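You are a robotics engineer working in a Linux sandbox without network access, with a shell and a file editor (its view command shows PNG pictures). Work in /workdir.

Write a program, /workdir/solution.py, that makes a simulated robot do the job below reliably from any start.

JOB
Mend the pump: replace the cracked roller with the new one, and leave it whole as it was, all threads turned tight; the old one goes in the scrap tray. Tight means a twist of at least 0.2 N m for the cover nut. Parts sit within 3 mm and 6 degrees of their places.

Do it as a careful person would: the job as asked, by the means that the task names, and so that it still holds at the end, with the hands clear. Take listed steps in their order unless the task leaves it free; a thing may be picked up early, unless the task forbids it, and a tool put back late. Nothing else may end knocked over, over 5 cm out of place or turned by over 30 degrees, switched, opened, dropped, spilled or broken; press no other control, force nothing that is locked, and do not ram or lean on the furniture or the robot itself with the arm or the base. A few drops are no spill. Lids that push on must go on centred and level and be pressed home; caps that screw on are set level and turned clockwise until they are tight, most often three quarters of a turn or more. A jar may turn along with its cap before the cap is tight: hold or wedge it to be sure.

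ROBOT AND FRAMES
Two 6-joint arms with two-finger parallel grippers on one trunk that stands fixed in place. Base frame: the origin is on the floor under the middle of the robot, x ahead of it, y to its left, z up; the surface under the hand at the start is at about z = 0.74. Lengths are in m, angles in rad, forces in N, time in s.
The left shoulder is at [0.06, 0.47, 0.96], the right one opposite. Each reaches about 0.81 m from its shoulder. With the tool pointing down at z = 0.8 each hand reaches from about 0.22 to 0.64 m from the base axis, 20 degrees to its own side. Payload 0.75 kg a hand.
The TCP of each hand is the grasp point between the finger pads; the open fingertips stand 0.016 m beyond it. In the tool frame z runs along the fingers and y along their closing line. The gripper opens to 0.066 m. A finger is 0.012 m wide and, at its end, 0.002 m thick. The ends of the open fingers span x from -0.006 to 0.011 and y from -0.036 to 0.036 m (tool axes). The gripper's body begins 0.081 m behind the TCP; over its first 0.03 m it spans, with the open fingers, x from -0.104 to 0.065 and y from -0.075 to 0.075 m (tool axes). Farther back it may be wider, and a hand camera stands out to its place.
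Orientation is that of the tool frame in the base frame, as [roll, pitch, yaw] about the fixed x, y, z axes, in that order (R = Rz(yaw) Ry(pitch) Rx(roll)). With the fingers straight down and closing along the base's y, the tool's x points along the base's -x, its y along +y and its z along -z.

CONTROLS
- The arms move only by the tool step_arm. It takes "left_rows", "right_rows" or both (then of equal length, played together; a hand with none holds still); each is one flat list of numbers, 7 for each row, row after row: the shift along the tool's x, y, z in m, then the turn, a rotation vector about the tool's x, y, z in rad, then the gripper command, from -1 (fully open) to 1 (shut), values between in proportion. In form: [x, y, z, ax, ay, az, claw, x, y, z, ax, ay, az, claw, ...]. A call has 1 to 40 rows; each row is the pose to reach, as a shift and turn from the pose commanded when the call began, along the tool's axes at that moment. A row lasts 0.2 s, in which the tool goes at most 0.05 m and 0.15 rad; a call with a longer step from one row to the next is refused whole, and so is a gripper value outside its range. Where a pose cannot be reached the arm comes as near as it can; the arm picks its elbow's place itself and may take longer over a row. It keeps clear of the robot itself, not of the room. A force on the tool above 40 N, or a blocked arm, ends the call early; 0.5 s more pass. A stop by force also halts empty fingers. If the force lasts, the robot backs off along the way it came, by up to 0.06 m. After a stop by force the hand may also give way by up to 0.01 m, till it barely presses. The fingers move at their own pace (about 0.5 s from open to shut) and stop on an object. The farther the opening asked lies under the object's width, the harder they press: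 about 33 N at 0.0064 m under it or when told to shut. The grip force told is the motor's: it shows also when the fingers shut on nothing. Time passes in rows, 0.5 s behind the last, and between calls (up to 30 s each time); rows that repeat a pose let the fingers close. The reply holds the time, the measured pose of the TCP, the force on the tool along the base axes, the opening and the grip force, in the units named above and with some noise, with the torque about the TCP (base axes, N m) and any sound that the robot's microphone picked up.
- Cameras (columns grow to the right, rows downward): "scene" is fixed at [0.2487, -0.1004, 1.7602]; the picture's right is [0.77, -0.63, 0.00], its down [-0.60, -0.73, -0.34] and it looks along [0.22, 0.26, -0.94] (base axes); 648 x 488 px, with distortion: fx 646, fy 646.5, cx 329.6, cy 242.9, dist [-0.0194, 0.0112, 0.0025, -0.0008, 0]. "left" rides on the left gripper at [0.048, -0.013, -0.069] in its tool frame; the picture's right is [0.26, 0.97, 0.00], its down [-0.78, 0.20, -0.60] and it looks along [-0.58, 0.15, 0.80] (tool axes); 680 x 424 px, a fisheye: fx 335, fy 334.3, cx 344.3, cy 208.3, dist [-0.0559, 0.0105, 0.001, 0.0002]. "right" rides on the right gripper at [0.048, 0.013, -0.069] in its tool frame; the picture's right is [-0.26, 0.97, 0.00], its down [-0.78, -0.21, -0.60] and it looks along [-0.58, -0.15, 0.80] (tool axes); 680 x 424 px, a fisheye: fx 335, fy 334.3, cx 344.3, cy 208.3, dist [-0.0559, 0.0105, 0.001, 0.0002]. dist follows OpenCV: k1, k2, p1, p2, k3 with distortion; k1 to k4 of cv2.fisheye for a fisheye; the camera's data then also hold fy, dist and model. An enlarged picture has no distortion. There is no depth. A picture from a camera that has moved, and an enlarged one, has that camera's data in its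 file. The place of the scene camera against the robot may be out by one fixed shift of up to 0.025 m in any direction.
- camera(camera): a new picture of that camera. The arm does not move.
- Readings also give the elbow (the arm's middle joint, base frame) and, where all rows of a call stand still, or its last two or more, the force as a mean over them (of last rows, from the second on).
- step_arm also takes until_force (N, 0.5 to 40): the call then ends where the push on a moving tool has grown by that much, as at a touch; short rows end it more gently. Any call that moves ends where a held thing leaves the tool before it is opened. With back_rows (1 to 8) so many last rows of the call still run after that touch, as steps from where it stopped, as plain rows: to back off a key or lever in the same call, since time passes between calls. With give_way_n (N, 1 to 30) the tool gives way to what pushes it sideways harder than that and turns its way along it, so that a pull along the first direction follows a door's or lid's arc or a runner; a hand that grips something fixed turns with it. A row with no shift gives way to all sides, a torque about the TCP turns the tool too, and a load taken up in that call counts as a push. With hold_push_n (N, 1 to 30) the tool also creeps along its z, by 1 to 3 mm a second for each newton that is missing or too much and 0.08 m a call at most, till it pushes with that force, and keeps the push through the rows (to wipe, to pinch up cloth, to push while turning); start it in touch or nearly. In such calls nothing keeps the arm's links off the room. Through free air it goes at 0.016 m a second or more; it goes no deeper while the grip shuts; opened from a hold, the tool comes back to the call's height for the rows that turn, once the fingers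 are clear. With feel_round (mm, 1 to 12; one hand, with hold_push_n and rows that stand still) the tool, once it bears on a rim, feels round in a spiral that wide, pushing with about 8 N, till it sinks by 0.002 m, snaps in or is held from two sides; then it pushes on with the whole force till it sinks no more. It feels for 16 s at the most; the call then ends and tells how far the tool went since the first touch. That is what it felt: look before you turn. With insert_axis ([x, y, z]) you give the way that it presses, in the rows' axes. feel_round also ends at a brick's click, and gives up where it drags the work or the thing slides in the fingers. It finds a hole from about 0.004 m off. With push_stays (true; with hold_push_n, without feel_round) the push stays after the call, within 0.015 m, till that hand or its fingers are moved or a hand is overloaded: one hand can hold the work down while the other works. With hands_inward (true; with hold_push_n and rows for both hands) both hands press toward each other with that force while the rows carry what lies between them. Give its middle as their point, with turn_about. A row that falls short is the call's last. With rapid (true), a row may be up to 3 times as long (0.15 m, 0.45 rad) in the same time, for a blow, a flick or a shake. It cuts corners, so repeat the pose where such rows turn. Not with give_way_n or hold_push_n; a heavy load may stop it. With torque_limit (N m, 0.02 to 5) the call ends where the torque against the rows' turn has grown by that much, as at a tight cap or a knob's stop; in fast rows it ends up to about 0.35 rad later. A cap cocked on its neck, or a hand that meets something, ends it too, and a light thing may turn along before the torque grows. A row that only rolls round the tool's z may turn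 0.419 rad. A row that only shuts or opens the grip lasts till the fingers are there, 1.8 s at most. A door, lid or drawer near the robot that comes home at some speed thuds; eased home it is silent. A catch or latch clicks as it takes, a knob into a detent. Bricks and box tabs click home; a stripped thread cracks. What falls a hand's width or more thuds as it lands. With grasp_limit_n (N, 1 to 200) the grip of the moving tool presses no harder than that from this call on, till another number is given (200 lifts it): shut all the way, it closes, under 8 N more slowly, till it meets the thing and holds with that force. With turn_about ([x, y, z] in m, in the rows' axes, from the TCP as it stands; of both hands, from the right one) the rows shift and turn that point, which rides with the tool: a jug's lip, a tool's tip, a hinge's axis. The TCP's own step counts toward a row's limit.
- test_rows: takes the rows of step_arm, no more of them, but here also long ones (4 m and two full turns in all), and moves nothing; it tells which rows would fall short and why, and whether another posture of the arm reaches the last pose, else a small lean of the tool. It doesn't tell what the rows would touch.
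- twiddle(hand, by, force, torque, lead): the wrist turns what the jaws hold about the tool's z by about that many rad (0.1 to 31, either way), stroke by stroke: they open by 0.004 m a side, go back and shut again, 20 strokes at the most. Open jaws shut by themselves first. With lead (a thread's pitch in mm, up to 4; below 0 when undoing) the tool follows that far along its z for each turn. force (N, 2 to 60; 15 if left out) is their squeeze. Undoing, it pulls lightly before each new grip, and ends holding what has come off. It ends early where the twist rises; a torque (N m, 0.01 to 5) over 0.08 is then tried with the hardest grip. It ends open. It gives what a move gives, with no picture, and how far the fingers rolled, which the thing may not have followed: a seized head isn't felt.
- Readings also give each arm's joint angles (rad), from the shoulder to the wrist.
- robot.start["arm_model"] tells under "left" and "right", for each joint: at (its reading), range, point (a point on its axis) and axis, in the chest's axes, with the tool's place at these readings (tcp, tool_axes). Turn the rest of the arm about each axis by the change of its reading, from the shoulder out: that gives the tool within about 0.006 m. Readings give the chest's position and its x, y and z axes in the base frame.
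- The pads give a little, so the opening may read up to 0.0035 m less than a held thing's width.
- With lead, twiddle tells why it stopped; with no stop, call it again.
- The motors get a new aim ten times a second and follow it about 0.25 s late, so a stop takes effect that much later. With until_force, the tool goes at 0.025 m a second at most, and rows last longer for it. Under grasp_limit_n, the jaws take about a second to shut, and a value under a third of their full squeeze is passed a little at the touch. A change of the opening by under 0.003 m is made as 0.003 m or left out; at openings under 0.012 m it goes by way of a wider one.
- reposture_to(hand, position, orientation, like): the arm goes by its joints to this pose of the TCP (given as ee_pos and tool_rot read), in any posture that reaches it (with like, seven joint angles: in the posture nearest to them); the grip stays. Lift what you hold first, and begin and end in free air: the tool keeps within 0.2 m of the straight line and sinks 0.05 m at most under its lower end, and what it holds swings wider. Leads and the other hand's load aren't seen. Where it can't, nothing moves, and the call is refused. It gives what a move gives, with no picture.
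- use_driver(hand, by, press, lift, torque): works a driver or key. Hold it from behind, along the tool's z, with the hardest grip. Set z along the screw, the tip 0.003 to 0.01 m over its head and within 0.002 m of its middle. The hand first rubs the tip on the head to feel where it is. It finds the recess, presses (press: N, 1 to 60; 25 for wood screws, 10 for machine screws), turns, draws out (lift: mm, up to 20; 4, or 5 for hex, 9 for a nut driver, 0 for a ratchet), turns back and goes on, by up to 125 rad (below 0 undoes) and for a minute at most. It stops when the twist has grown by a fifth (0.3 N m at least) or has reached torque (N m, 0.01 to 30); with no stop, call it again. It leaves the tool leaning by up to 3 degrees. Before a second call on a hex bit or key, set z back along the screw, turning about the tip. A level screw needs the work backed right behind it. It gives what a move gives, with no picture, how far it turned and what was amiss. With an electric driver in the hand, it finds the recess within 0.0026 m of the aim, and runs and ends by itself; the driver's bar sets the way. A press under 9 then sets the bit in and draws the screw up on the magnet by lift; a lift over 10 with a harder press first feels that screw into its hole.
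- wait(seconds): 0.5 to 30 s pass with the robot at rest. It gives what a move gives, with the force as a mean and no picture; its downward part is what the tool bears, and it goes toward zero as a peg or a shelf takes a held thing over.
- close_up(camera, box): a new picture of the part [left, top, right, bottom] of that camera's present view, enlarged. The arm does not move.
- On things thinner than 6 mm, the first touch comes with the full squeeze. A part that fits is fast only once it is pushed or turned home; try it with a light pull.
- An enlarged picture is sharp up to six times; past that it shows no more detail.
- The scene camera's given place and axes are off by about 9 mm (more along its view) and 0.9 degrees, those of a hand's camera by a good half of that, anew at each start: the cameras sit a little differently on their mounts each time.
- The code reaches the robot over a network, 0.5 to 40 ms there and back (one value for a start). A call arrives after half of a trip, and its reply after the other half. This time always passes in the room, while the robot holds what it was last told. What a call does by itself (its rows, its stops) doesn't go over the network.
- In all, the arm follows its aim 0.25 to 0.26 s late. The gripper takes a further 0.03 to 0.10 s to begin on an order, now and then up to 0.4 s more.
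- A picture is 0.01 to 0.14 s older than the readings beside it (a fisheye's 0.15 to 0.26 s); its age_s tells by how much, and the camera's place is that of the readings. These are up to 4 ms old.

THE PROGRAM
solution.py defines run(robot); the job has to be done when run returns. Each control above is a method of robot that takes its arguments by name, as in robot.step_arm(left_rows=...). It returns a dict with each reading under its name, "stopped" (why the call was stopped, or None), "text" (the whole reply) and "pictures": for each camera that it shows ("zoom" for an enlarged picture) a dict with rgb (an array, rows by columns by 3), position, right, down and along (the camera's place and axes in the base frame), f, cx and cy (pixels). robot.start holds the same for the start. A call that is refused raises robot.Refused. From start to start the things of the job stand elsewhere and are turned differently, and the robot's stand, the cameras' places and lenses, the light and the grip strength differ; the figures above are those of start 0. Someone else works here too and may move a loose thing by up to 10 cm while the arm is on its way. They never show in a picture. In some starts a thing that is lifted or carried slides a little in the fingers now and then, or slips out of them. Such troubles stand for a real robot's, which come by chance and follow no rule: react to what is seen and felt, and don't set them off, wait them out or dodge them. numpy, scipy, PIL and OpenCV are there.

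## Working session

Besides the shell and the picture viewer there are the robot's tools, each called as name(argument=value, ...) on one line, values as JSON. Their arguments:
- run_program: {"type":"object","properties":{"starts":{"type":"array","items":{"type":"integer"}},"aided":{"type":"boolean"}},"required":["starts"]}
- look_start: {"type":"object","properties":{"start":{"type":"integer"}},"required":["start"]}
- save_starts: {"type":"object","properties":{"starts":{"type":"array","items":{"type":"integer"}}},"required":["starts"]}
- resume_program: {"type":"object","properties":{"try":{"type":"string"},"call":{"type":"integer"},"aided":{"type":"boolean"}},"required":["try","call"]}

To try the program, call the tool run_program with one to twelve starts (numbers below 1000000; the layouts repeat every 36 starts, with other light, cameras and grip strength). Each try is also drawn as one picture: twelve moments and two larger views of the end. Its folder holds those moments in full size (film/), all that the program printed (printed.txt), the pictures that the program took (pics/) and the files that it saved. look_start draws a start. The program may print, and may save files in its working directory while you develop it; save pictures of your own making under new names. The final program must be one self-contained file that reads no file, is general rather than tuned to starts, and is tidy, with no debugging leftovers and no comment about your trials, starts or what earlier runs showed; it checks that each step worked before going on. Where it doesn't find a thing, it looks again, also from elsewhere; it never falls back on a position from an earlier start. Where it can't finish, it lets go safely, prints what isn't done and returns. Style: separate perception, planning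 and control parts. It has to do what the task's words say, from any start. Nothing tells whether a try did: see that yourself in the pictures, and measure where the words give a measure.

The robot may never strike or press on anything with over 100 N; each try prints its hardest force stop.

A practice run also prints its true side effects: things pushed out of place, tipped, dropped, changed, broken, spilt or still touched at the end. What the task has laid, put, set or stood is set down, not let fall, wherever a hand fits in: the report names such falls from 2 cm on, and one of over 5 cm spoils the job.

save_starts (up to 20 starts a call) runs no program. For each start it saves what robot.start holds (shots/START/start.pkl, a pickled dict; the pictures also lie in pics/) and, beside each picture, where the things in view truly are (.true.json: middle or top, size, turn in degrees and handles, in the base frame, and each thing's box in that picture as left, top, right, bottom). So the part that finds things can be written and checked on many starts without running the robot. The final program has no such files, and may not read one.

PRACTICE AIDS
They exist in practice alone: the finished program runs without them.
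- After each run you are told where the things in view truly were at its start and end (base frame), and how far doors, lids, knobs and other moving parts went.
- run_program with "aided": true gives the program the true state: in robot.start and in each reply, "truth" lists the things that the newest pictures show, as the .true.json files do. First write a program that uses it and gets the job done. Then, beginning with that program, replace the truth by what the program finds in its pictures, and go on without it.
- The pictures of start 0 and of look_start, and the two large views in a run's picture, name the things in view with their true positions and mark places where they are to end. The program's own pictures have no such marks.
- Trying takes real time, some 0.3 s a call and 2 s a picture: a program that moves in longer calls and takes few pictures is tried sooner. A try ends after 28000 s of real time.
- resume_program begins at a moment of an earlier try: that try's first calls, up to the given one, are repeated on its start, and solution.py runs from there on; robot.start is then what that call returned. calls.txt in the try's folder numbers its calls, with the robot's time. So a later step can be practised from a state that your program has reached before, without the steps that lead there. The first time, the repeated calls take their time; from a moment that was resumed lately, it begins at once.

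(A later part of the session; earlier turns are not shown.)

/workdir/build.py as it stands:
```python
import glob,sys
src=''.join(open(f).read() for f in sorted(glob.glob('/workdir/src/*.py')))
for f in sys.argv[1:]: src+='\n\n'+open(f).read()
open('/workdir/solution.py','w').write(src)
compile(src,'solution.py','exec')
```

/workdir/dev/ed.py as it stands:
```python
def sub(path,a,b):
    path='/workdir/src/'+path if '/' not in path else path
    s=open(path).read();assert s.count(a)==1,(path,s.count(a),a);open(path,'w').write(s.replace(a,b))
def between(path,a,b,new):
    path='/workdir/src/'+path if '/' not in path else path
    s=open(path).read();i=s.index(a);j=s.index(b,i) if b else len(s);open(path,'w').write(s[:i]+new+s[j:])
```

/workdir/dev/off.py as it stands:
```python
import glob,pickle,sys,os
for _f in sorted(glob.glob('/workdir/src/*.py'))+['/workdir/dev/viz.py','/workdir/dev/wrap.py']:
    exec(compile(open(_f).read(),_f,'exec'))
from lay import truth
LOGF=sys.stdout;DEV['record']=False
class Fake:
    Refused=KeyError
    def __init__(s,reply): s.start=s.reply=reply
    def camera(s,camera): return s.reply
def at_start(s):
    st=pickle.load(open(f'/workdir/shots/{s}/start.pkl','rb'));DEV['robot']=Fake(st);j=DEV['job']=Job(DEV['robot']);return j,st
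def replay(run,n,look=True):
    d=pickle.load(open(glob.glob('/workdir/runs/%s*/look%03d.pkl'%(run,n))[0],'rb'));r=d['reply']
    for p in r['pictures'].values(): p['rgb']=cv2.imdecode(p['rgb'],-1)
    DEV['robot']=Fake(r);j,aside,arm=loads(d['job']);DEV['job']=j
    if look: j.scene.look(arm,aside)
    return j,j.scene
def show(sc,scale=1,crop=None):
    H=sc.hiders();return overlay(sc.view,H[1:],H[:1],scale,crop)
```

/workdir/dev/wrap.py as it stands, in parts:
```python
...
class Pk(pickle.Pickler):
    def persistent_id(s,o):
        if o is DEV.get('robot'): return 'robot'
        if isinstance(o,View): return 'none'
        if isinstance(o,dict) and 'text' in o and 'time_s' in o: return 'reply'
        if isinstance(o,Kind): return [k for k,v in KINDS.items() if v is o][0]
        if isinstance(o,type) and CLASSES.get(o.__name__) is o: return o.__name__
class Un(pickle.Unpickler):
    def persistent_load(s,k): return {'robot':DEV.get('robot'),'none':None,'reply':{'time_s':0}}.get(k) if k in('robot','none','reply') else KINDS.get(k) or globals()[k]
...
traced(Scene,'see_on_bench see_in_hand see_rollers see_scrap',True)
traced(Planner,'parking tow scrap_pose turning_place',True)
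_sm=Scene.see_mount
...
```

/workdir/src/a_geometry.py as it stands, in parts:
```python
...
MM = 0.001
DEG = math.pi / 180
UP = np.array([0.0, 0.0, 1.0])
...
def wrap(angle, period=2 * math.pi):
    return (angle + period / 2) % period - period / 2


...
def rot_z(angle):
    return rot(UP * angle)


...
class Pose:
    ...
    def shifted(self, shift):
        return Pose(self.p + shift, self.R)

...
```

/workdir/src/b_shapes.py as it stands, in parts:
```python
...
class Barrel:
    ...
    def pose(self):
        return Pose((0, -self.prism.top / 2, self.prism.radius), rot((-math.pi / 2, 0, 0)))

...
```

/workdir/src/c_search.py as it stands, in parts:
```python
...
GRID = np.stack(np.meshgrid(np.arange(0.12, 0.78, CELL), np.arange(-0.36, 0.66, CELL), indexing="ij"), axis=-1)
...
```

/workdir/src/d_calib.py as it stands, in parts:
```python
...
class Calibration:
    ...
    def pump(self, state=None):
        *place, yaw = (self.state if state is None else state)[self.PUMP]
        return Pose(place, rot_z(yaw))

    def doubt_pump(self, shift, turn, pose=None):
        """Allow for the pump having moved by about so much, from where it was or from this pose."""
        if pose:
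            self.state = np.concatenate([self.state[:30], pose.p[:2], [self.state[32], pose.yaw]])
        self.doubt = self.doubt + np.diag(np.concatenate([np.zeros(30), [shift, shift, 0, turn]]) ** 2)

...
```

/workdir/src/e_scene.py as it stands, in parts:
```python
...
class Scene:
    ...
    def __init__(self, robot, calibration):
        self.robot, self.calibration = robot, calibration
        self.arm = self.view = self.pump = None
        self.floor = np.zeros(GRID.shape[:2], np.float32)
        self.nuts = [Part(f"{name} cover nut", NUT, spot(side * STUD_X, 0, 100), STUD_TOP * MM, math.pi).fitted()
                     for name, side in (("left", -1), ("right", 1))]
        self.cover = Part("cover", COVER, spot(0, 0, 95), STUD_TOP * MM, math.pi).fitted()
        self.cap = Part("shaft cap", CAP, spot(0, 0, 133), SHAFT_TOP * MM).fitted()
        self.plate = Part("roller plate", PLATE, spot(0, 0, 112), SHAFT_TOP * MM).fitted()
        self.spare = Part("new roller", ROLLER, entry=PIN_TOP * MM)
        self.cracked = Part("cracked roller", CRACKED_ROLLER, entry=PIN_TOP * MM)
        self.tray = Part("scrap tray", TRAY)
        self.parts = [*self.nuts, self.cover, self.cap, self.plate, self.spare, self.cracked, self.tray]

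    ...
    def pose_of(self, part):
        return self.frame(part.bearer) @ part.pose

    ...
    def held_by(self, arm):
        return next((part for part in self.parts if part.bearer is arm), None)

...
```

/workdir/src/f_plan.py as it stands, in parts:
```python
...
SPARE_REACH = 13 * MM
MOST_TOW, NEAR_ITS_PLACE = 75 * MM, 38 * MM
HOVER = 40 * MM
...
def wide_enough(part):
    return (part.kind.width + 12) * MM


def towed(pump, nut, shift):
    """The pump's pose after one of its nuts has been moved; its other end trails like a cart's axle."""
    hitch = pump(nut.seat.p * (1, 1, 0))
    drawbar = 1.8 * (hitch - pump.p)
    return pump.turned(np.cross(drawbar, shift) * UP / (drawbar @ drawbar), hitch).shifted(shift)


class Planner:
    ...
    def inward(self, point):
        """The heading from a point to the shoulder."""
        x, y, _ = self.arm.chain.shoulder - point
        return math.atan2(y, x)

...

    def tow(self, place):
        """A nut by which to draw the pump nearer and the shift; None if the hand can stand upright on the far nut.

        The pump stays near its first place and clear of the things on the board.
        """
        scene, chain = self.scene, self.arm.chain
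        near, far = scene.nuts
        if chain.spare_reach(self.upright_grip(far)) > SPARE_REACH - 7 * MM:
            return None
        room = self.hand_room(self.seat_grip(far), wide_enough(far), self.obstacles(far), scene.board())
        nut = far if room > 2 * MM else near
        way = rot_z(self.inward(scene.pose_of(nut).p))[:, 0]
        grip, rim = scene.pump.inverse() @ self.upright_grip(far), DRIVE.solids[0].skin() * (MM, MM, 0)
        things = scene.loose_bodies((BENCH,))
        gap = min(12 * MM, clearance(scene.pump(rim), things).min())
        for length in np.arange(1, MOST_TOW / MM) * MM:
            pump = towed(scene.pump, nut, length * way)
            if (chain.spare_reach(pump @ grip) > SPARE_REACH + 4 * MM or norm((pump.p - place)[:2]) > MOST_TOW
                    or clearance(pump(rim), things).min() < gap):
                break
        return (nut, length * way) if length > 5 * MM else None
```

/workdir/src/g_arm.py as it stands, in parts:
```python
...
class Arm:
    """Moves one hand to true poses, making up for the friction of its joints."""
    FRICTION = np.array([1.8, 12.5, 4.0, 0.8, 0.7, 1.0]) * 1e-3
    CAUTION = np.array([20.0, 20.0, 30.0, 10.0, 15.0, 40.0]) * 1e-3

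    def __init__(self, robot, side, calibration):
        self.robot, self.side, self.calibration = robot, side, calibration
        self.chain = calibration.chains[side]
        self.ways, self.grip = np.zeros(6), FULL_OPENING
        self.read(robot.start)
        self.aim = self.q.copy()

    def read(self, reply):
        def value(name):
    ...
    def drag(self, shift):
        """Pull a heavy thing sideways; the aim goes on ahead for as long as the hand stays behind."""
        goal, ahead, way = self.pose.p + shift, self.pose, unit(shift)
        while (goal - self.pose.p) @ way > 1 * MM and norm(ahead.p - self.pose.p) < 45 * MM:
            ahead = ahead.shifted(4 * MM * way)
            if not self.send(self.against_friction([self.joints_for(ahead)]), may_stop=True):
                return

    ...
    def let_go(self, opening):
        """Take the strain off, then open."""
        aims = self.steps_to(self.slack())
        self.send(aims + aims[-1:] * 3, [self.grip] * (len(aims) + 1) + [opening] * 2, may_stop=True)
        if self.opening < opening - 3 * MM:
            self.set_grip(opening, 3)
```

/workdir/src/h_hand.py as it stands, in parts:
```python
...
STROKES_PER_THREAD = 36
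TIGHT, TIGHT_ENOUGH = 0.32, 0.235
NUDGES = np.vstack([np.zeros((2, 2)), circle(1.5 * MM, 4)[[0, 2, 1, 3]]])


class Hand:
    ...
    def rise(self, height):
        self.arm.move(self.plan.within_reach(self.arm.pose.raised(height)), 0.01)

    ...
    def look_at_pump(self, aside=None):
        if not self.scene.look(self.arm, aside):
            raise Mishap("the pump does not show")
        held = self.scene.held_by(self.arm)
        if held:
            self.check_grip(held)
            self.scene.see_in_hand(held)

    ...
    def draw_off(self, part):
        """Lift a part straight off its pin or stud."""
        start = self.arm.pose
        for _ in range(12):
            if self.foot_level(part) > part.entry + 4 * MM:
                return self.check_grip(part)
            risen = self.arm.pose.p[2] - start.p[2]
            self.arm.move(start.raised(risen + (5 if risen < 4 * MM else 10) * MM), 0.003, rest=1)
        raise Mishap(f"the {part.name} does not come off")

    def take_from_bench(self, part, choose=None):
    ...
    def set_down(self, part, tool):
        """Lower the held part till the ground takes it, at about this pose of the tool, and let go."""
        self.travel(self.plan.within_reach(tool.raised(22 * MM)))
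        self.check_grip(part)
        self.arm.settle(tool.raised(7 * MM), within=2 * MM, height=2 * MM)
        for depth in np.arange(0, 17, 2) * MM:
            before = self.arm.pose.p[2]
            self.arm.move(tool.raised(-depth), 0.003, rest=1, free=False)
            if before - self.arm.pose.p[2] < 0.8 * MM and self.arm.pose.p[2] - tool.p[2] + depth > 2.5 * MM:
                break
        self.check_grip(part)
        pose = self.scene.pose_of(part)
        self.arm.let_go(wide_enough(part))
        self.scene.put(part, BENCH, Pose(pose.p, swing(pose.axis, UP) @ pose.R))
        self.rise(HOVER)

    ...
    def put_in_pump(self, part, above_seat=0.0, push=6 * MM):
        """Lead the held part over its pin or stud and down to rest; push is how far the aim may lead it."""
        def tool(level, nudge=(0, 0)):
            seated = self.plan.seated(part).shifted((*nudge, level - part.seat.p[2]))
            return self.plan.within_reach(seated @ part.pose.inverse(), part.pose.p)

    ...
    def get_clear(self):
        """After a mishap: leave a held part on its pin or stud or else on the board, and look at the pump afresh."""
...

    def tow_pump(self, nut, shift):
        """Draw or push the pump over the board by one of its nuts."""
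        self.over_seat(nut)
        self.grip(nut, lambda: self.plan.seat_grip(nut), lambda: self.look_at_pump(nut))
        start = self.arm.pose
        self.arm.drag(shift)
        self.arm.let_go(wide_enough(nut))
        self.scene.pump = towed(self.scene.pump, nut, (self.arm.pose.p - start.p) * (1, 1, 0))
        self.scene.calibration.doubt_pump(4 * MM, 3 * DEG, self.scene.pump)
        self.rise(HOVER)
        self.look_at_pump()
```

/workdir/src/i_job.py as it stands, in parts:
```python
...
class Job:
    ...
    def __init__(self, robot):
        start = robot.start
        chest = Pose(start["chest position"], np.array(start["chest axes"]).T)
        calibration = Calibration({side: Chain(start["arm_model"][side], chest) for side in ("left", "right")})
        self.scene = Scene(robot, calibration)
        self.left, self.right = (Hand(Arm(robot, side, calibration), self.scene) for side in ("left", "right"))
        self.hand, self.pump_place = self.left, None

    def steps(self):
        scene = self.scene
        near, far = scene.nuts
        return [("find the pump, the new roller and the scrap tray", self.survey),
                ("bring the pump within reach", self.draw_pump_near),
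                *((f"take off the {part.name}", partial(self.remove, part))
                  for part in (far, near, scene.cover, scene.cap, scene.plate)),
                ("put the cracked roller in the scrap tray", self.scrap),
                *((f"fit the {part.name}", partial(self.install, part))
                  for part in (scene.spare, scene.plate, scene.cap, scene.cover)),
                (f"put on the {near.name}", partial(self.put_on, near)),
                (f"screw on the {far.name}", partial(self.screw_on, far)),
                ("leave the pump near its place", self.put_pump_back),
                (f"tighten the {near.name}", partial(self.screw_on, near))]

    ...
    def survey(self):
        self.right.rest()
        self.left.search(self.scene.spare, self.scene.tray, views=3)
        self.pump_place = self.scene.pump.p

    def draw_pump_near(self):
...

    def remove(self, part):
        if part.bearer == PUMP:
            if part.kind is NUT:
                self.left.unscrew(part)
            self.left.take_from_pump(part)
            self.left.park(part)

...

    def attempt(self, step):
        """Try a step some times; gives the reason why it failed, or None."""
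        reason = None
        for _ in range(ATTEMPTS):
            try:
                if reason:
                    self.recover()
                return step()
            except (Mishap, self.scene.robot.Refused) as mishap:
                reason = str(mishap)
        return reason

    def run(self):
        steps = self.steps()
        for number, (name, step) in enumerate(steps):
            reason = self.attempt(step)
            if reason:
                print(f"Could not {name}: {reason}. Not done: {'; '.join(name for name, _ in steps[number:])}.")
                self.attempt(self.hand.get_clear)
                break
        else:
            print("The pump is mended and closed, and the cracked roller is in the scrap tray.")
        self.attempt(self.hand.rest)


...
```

```bash
cd /workdir/dev && cat ed.py && python3 - <<'E'
from ed import *
sub('g_arm','''        """Pull a heavy thing sideways; the aim goes on ahead for as long as the hand stays behind."""''','''        """Move a heavy thing sideways, lifting a little; the aim goes on ahead while the hand stays behind."""''')
sub('g_arm','''            ahead = ahead.shifted(4 * MM * way)
''','''            lift = np.clip(0.25 * (self.force[2] + self.LIFT), -1.5, 3) * MM
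            ahead = ahead.shifted(4 * MM * way + lift * UP)
''')
sub('g_arm','''    CAUTION = np.array([20.0, 20.0, 30.0, 10.0, 15.0, 40.0]) * 1e-3
''','''    CAUTION = np.array([20.0, 20.0, 30.0, 10.0, 15.0, 40.0]) * 1e-3
    LIFT = 5.0
''')
sub('h_hand','''            if before - self.arm.pose.p[2] < 0.8 * MM and self.arm.pose.p[2] - tool.p[2] + depth > 2.5 * MM:
                break
''','''            halted = before - self.arm.pose.p[2] < 0.8 * MM and self.arm.pose.p[2] - tool.p[2] + depth > 2.5 * MM
            if halted or self.arm.force[2] > BORNE:
                break
''')
sub('h_hand','''TIGHT, TIGHT_ENOUGH = 0.32, 0.235
''','''TIGHT, TIGHT_ENOUGH = 0.32, 0.235
BORNE = 15.0
''')
between('h_hand','''    def tow_pump(self''','''        self.look_at_pump()
@@''','') if 0 else None
sub('h_hand','''        start = self.arm.pose
        self.arm.drag(shift)
        self.arm.let_go(wide_enough(nut))
        self.scene.pump = towed(self.scene.pump, nut, (self.arm.pose.p - start.p) * (1, 1, 0))
        self.scene.calibration.doubt_pump(4 * MM, 3 * DEG, self.scene.pump)
        self.rise(HOVER)
        self.look_at_pump()
''','''        scene, start, place = self.scene, self.arm.pose, self.scene.pump.p
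        self.arm.drag(shift)
        self.arm.let_go(wide_enough(nut))
        scene.pump = towed(scene.pump, nut, (self.arm.pose.p - start.p) * (1, 1, 0))
        scene.calibration.doubt_pump(4 * MM, 3 * DEG, scene.pump)
        try:
            self.rise(HOVER)
            self.look_at_pump()
        finally:
            scene.pump_shift = scene.pump_shift + (scene.pump.p - place) * (1, 1, 0)
''')
sub('e_scene','''        self.floor = np.zeros(GRID''','''        self.pump_shift = np.zeros(3)
        self.floor = np.zeros(GRID''')
sub('f_plan','''    def tow(self, place):
''','''    def tow(self):
''')
sub('f_plan','''        near, far = scene.nuts
        if chain.spare_reach''','''        (near, far), place = scene.nuts, scene.pump.p - scene.pump_shift
        if chain.spare_reach''')
sub('f_plan','''        return (nut, length * way) if length > 5 * MM else None
''','''        return (nut, length * way) if length > 5 * MM else None

    def tow_back(self):
        """The near nut and a shift of it, away from the shoulder, that undoes the towing; None if that was slight."""
        near, shift = self.scene.nuts[0], self.scene.pump_shift
        way = rot_z(self.inward(self.scene.pose_of(near).p))[:, 0]
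        return (near, -(way @ shift) * way) if way @ shift > NEAR_ITS_PLACE else None
''')
sub('f_plan','75 * MM, 38 * MM','75 * MM, 28 * MM')
between('i_job','''        self.pump_place = self.scene.pump.p
''','''    def remove(self''','''
    def move_pump(self, plan):
        for _ in range(3):
            tow = plan()
            if tow:
                self.left.tow_pump(*tow)

''')
sub('i_job','self.draw_pump_near)','partial(self.move_pump, self.left.plan.tow))')
sub('i_job','self.put_pump_back)','partial(self.move_pump, self.left.plan.tow_back))')
sub('i_job','self.hand, self.pump_place = self.left, None','self.hand = self.left')
sub('i_job','''    def attempt(self, step):''','''    def give_up(self):
        """Free the hand: what it holds goes on the board or, with no room there, into the pump."""
        try:
            self.hand.get_clear()
        except Mishap:
            held = self.scene.held_by(self.hand.arm)
            if held:
                self.hand.put_in_pump(held)

    def attempt(self, step):''')
sub('i_job','self.attempt(self.hand.get_clear)','self.attempt(self.give_up)')
E
sed -i 's/parking tow scrap_pose/parking tow tow_back scrap_pose/' wrap.py; sed -n 36,52p ../src/i_job.py; grep -n 'pump_place\|\.tow(' *.py | head
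```

```text
def sub(path,a,b):
    path='/workdir/src/'+path if '/' not in path else path
    s=open(path).read();assert s.count(a)==1,(path,s.count(a),a);open(path,'w').write(s.replace(a,b))
def between(path,a,b,new):
    path='/workdir/src/'+path if '/' not in path else path
    s=open(path).read();i=s.index(a);j=s.index(b,i) if b else len(s);open(path,'w').write(s[:i]+new+s[j:])
        if hand is not self.hand:
            self.hand.rest()
            self.hand = hand
        return hand

    def survey(self):
        self.right.rest()
        self.left.search(self.scene.spare, self.scene.tray, views=3)
        self.pump_place = self.scene.pump.p

    def draw_pump_near(self):
        for _ in range(3):
            tow = self.left.plan.tow(self.pump_place)
            if tow:
                self.left.tow_pump(*tow)

    def put_pump_back(self):
t17.py:23:        d=P.tow(p0.p)Traceback (most recent call last):
  File "<stdin>", line 2, in <module>
  File "/workdir/dev/ed.py", line 3, in sub
    s=open(path).read();assert s.count(a)==1,(path,s.count(a),a);open(path,'w').write(s.replace(a,b))
      ~~~~^^^^^^
FileNotFoundError: [Errno 2] No such file or directory: '/workdir/src/g_arm'
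```

```bash
cd /workdir/dev && sed -i "s#path='/workdir/src/'+path if#path='/workdir/src/'+path.replace('.py','')+'.py' if#" ed.py && python3 - <<'E'
from ed import *
sub('g_arm','''        """Pull a heavy thing sideways; the aim goes on ahead for as long as the hand stays behind."""''','''        """Move a heavy thing sideways, lifting a little; the aim goes on ahead while the hand stays behind."""''')
sub('g_arm','''            ahead = ahead.shifted(4 * MM * way)
''','''            lift = np.clip(0.25 * (self.force[2] + self.LIFT), -1.5, 3) * MM
            ahead = ahead.shifted(4 * MM * way + lift * UP)
''')
sub('g_arm','''    CAUTION = np.array([20.0, 20.0, 30.0, 10.0, 15.0, 40.0]) * 1e-3
''','''    CAUTION = np.array([20.0, 20.0, 30.0, 10.0, 15.0, 40.0]) * 1e-3
    LIFT = 5.0
''')
sub('h_hand','''            if before - self.arm.pose.p[2] < 0.8 * MM and self.arm.pose.p[2] - tool.p[2] + depth > 2.5 * MM:
                break
''','''            halted = before - self.arm.pose.p[2] < 0.8 * MM and self.arm.pose.p[2] - tool.p[2] + depth > 2.5 * MM
            if halted or self.arm.force[2] > BORNE:
                break
''')
sub('h_hand','''TIGHT, TIGHT_ENOUGH = 0.32, 0.235
''','''TIGHT, TIGHT_ENOUGH = 0.32, 0.235
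BORNE = 15.0
''')
sub('h_hand','''        start = self.arm.pose
        self.arm.drag(shift)
        self.arm.let_go(wide_enough(nut))
        self.scene.pump = towed(self.scene.pump, nut, (self.arm.pose.p - start.p) * (1, 1, 0))
        self.scene.calibration.doubt_pump(4 * MM, 3 * DEG, self.scene.pump)
        self.rise(HOVER)
        self.look_at_pump()
''','''        scene, start, place = self.scene, self.arm.pose, self.scene.pump.p
        self.arm.drag(shift)
        self.arm.let_go(wide_enough(nut))
        scene.pump = towed(scene.pump, nut, (self.arm.pose.p - start.p) * (1, 1, 0))
        scene.calibration.doubt_pump(4 * MM, 3 * DEG, scene.pump)
        try:
            self.rise(HOVER)
            self.look_at_pump()
        finally:
            scene.pump_shift = scene.pump_shift + (scene.pump.p - place) * (1, 1, 0)
''')
sub('e_scene','''        self.floor = np.zeros(GRID''','''        self.pump_shift = np.zeros(3)
        self.floor = np.zeros(GRID''')
sub('f_plan','''    def tow(self, place):
''','''    def tow(self):
''')
sub('f_plan','''        near, far = scene.nuts
        if chain.spare_reach''','''        (near, far), place = scene.nuts, scene.pump.p - scene.pump_shift
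        if chain.spare_reach''')
sub('f_plan','''        return (nut, length * way) if length > 5 * MM else None
''','''        return (nut, length * way) if length > 5 * MM else None

    def tow_back(self):
        """The near nut and a shift of it, away from the shoulder, that undoes the towing; None if that was slight."""
        near, shift = self.scene.nuts[0], self.scene.pump_shift
        way = rot_z(self.inward(self.scene.pose_of(near).p))[:, 0]
        return (near, -(way @ shift) * way) if way @ shift > NEAR_ITS_PLACE else None
''')
sub('f_plan','75 * MM, 38 * MM','75 * MM, 28 * MM')
between('i_job','''        self.pump_place = self.scene.pump.p
''','''    def remove(self''','''
    def move_pump(self, plan):
        for _ in range(3):
            tow = plan()
            if tow:
                self.left.tow_pump(*tow)

''')
sub('i_job','self.draw_pump_near)','partial(self.move_pump, self.left.plan.tow))')
sub('i_job','self.put_pump_back)','partial(self.move_pump, self.left.plan.tow_back))')
sub('i_job','self.hand, self.pump_place = self.left, None','self.hand = self.left')
sub('i_job','''    def attempt(self, step):''','''    def give_up(self):
        """Free the hand: what it holds goes on the board or, with no room there, into the pump."""
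        try:
            self.hand.get_clear()
        except Mishap:
            held = self.scene.held_by(self.hand.arm)
            if held:
                self.hand.put_in_pump(held)

    def attempt(self, step):''')
sub('i_job','self.attempt(self.hand.get_clear)','self.attempt(self.give_up)')
sub('/workdir/dev/wrap.py',"    return o\ndef nm","    (o[0] if isinstance(o,tuple) else o).scene.__dict__.setdefault('pump_shift',np.zeros(3))\n    return o\ndef nm")
E
sed -i 's/P.tow(p0.p)/P.tow()/' t17.py; sed -n 15,32p t17.py; sed -n 36,52p ../src/i_job.py
```

```text
        rng=np.random.default_rng(s+100*int(os.environ['SEED']));edt=ndimage.distance_transform_edt(bd)*CELL
        for th in [sc.spare] if rng.random()<.7 else [sc.tray]:
            for _ in range(200):
                q=th.pose.shifted((*rng.uniform(-.07,.07,2),0));sk=q(th.kind.prisms[0].skin()*(MM,MM,0))
                if at_cells(edt,sk).min()>.01 and clearance(sk,P.obstacles(th)).min()>.02: th.pose=q;break
    sc.floor=np.where(bd&(clearance(pts,P.obstacles()).reshape(bd.shape)>.012),1.,-1.)
    out=[s];p0=sc.pump
    for _ in range(3):
        d=P.tow()
        if d: sc.pump=towed(sc.pump,*d);out.append('tow %s %d -> %d mm %d deg'%(d[0].name[:5],norm(d[1])*1000,norm(sc.pump.p-p0.p)*1000,(sc.pump.yaw-p0.yaw)/DEG))
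    out.append("lean %.1f"%(angle_between(P.seat_grip(sc.nuts[1]).axis,-UP)/DEG))
    def hold(p,h=j.left,T=None):
        T=T or h.plan.seat_grip(p);h.arm.q=wrap(h.arm.joints_for(T));sc.put(p,h.arm,sc.pose_of(p))
    far=0
    try:
        for p in (*sc.nuts[::-1],sc.cover,sc.cap,sc.plate):
            if not P.reaches(P.seat_grip(p),.01): out.append('UNREACH '+p.name)
            hold(p);sc.put(p,BENCH,P.parking(p));far=max(far,norm(p.pose.p[:2]-(.06,.47)))
        if hand is not self.hand:
            self.hand.rest()
            self.hand = hand
        return hand

    def survey(self):
        self.right.rest()
        self.left.search(self.scene.spare, self.scene.tray, views=3)

    def move_pump(self, plan):
        for _ in range(3):
            tow = plan()
            if tow:
                self.left.tow_pump(*tow)

    def remove(self, part):
        if part.bearer == PUMP:
```

```bash
cd /workdir && sed -i 's/if d: sc.pump=towed(sc.pump,\*d);/if d: sc.pump=towed(sc.pump,*d);sc.pump_shift=sc.pump.p-p0.p;/' dev/t17.py && python3 build.py dev/wrap.py && python3 -c "import solution" && (cd dev && timeout 500 python3 t17.py 8 28 15 2>&1 | tail -5)
```

```text
8 tow left  41 -> 39 mm 5 deg lean 0.0 hand0 Rg0 R18 spare 0 h0 room 20 far 518 4s
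28 tow left  55 -> 54 mm 4 deg lean 0.0 hand2 Rg0 R29 spare 0 h0 room 24 far 556 9s
15 lean 0.0 hand0 Rg0 R0 spare 0 h0 room 31 far 570 5s
```

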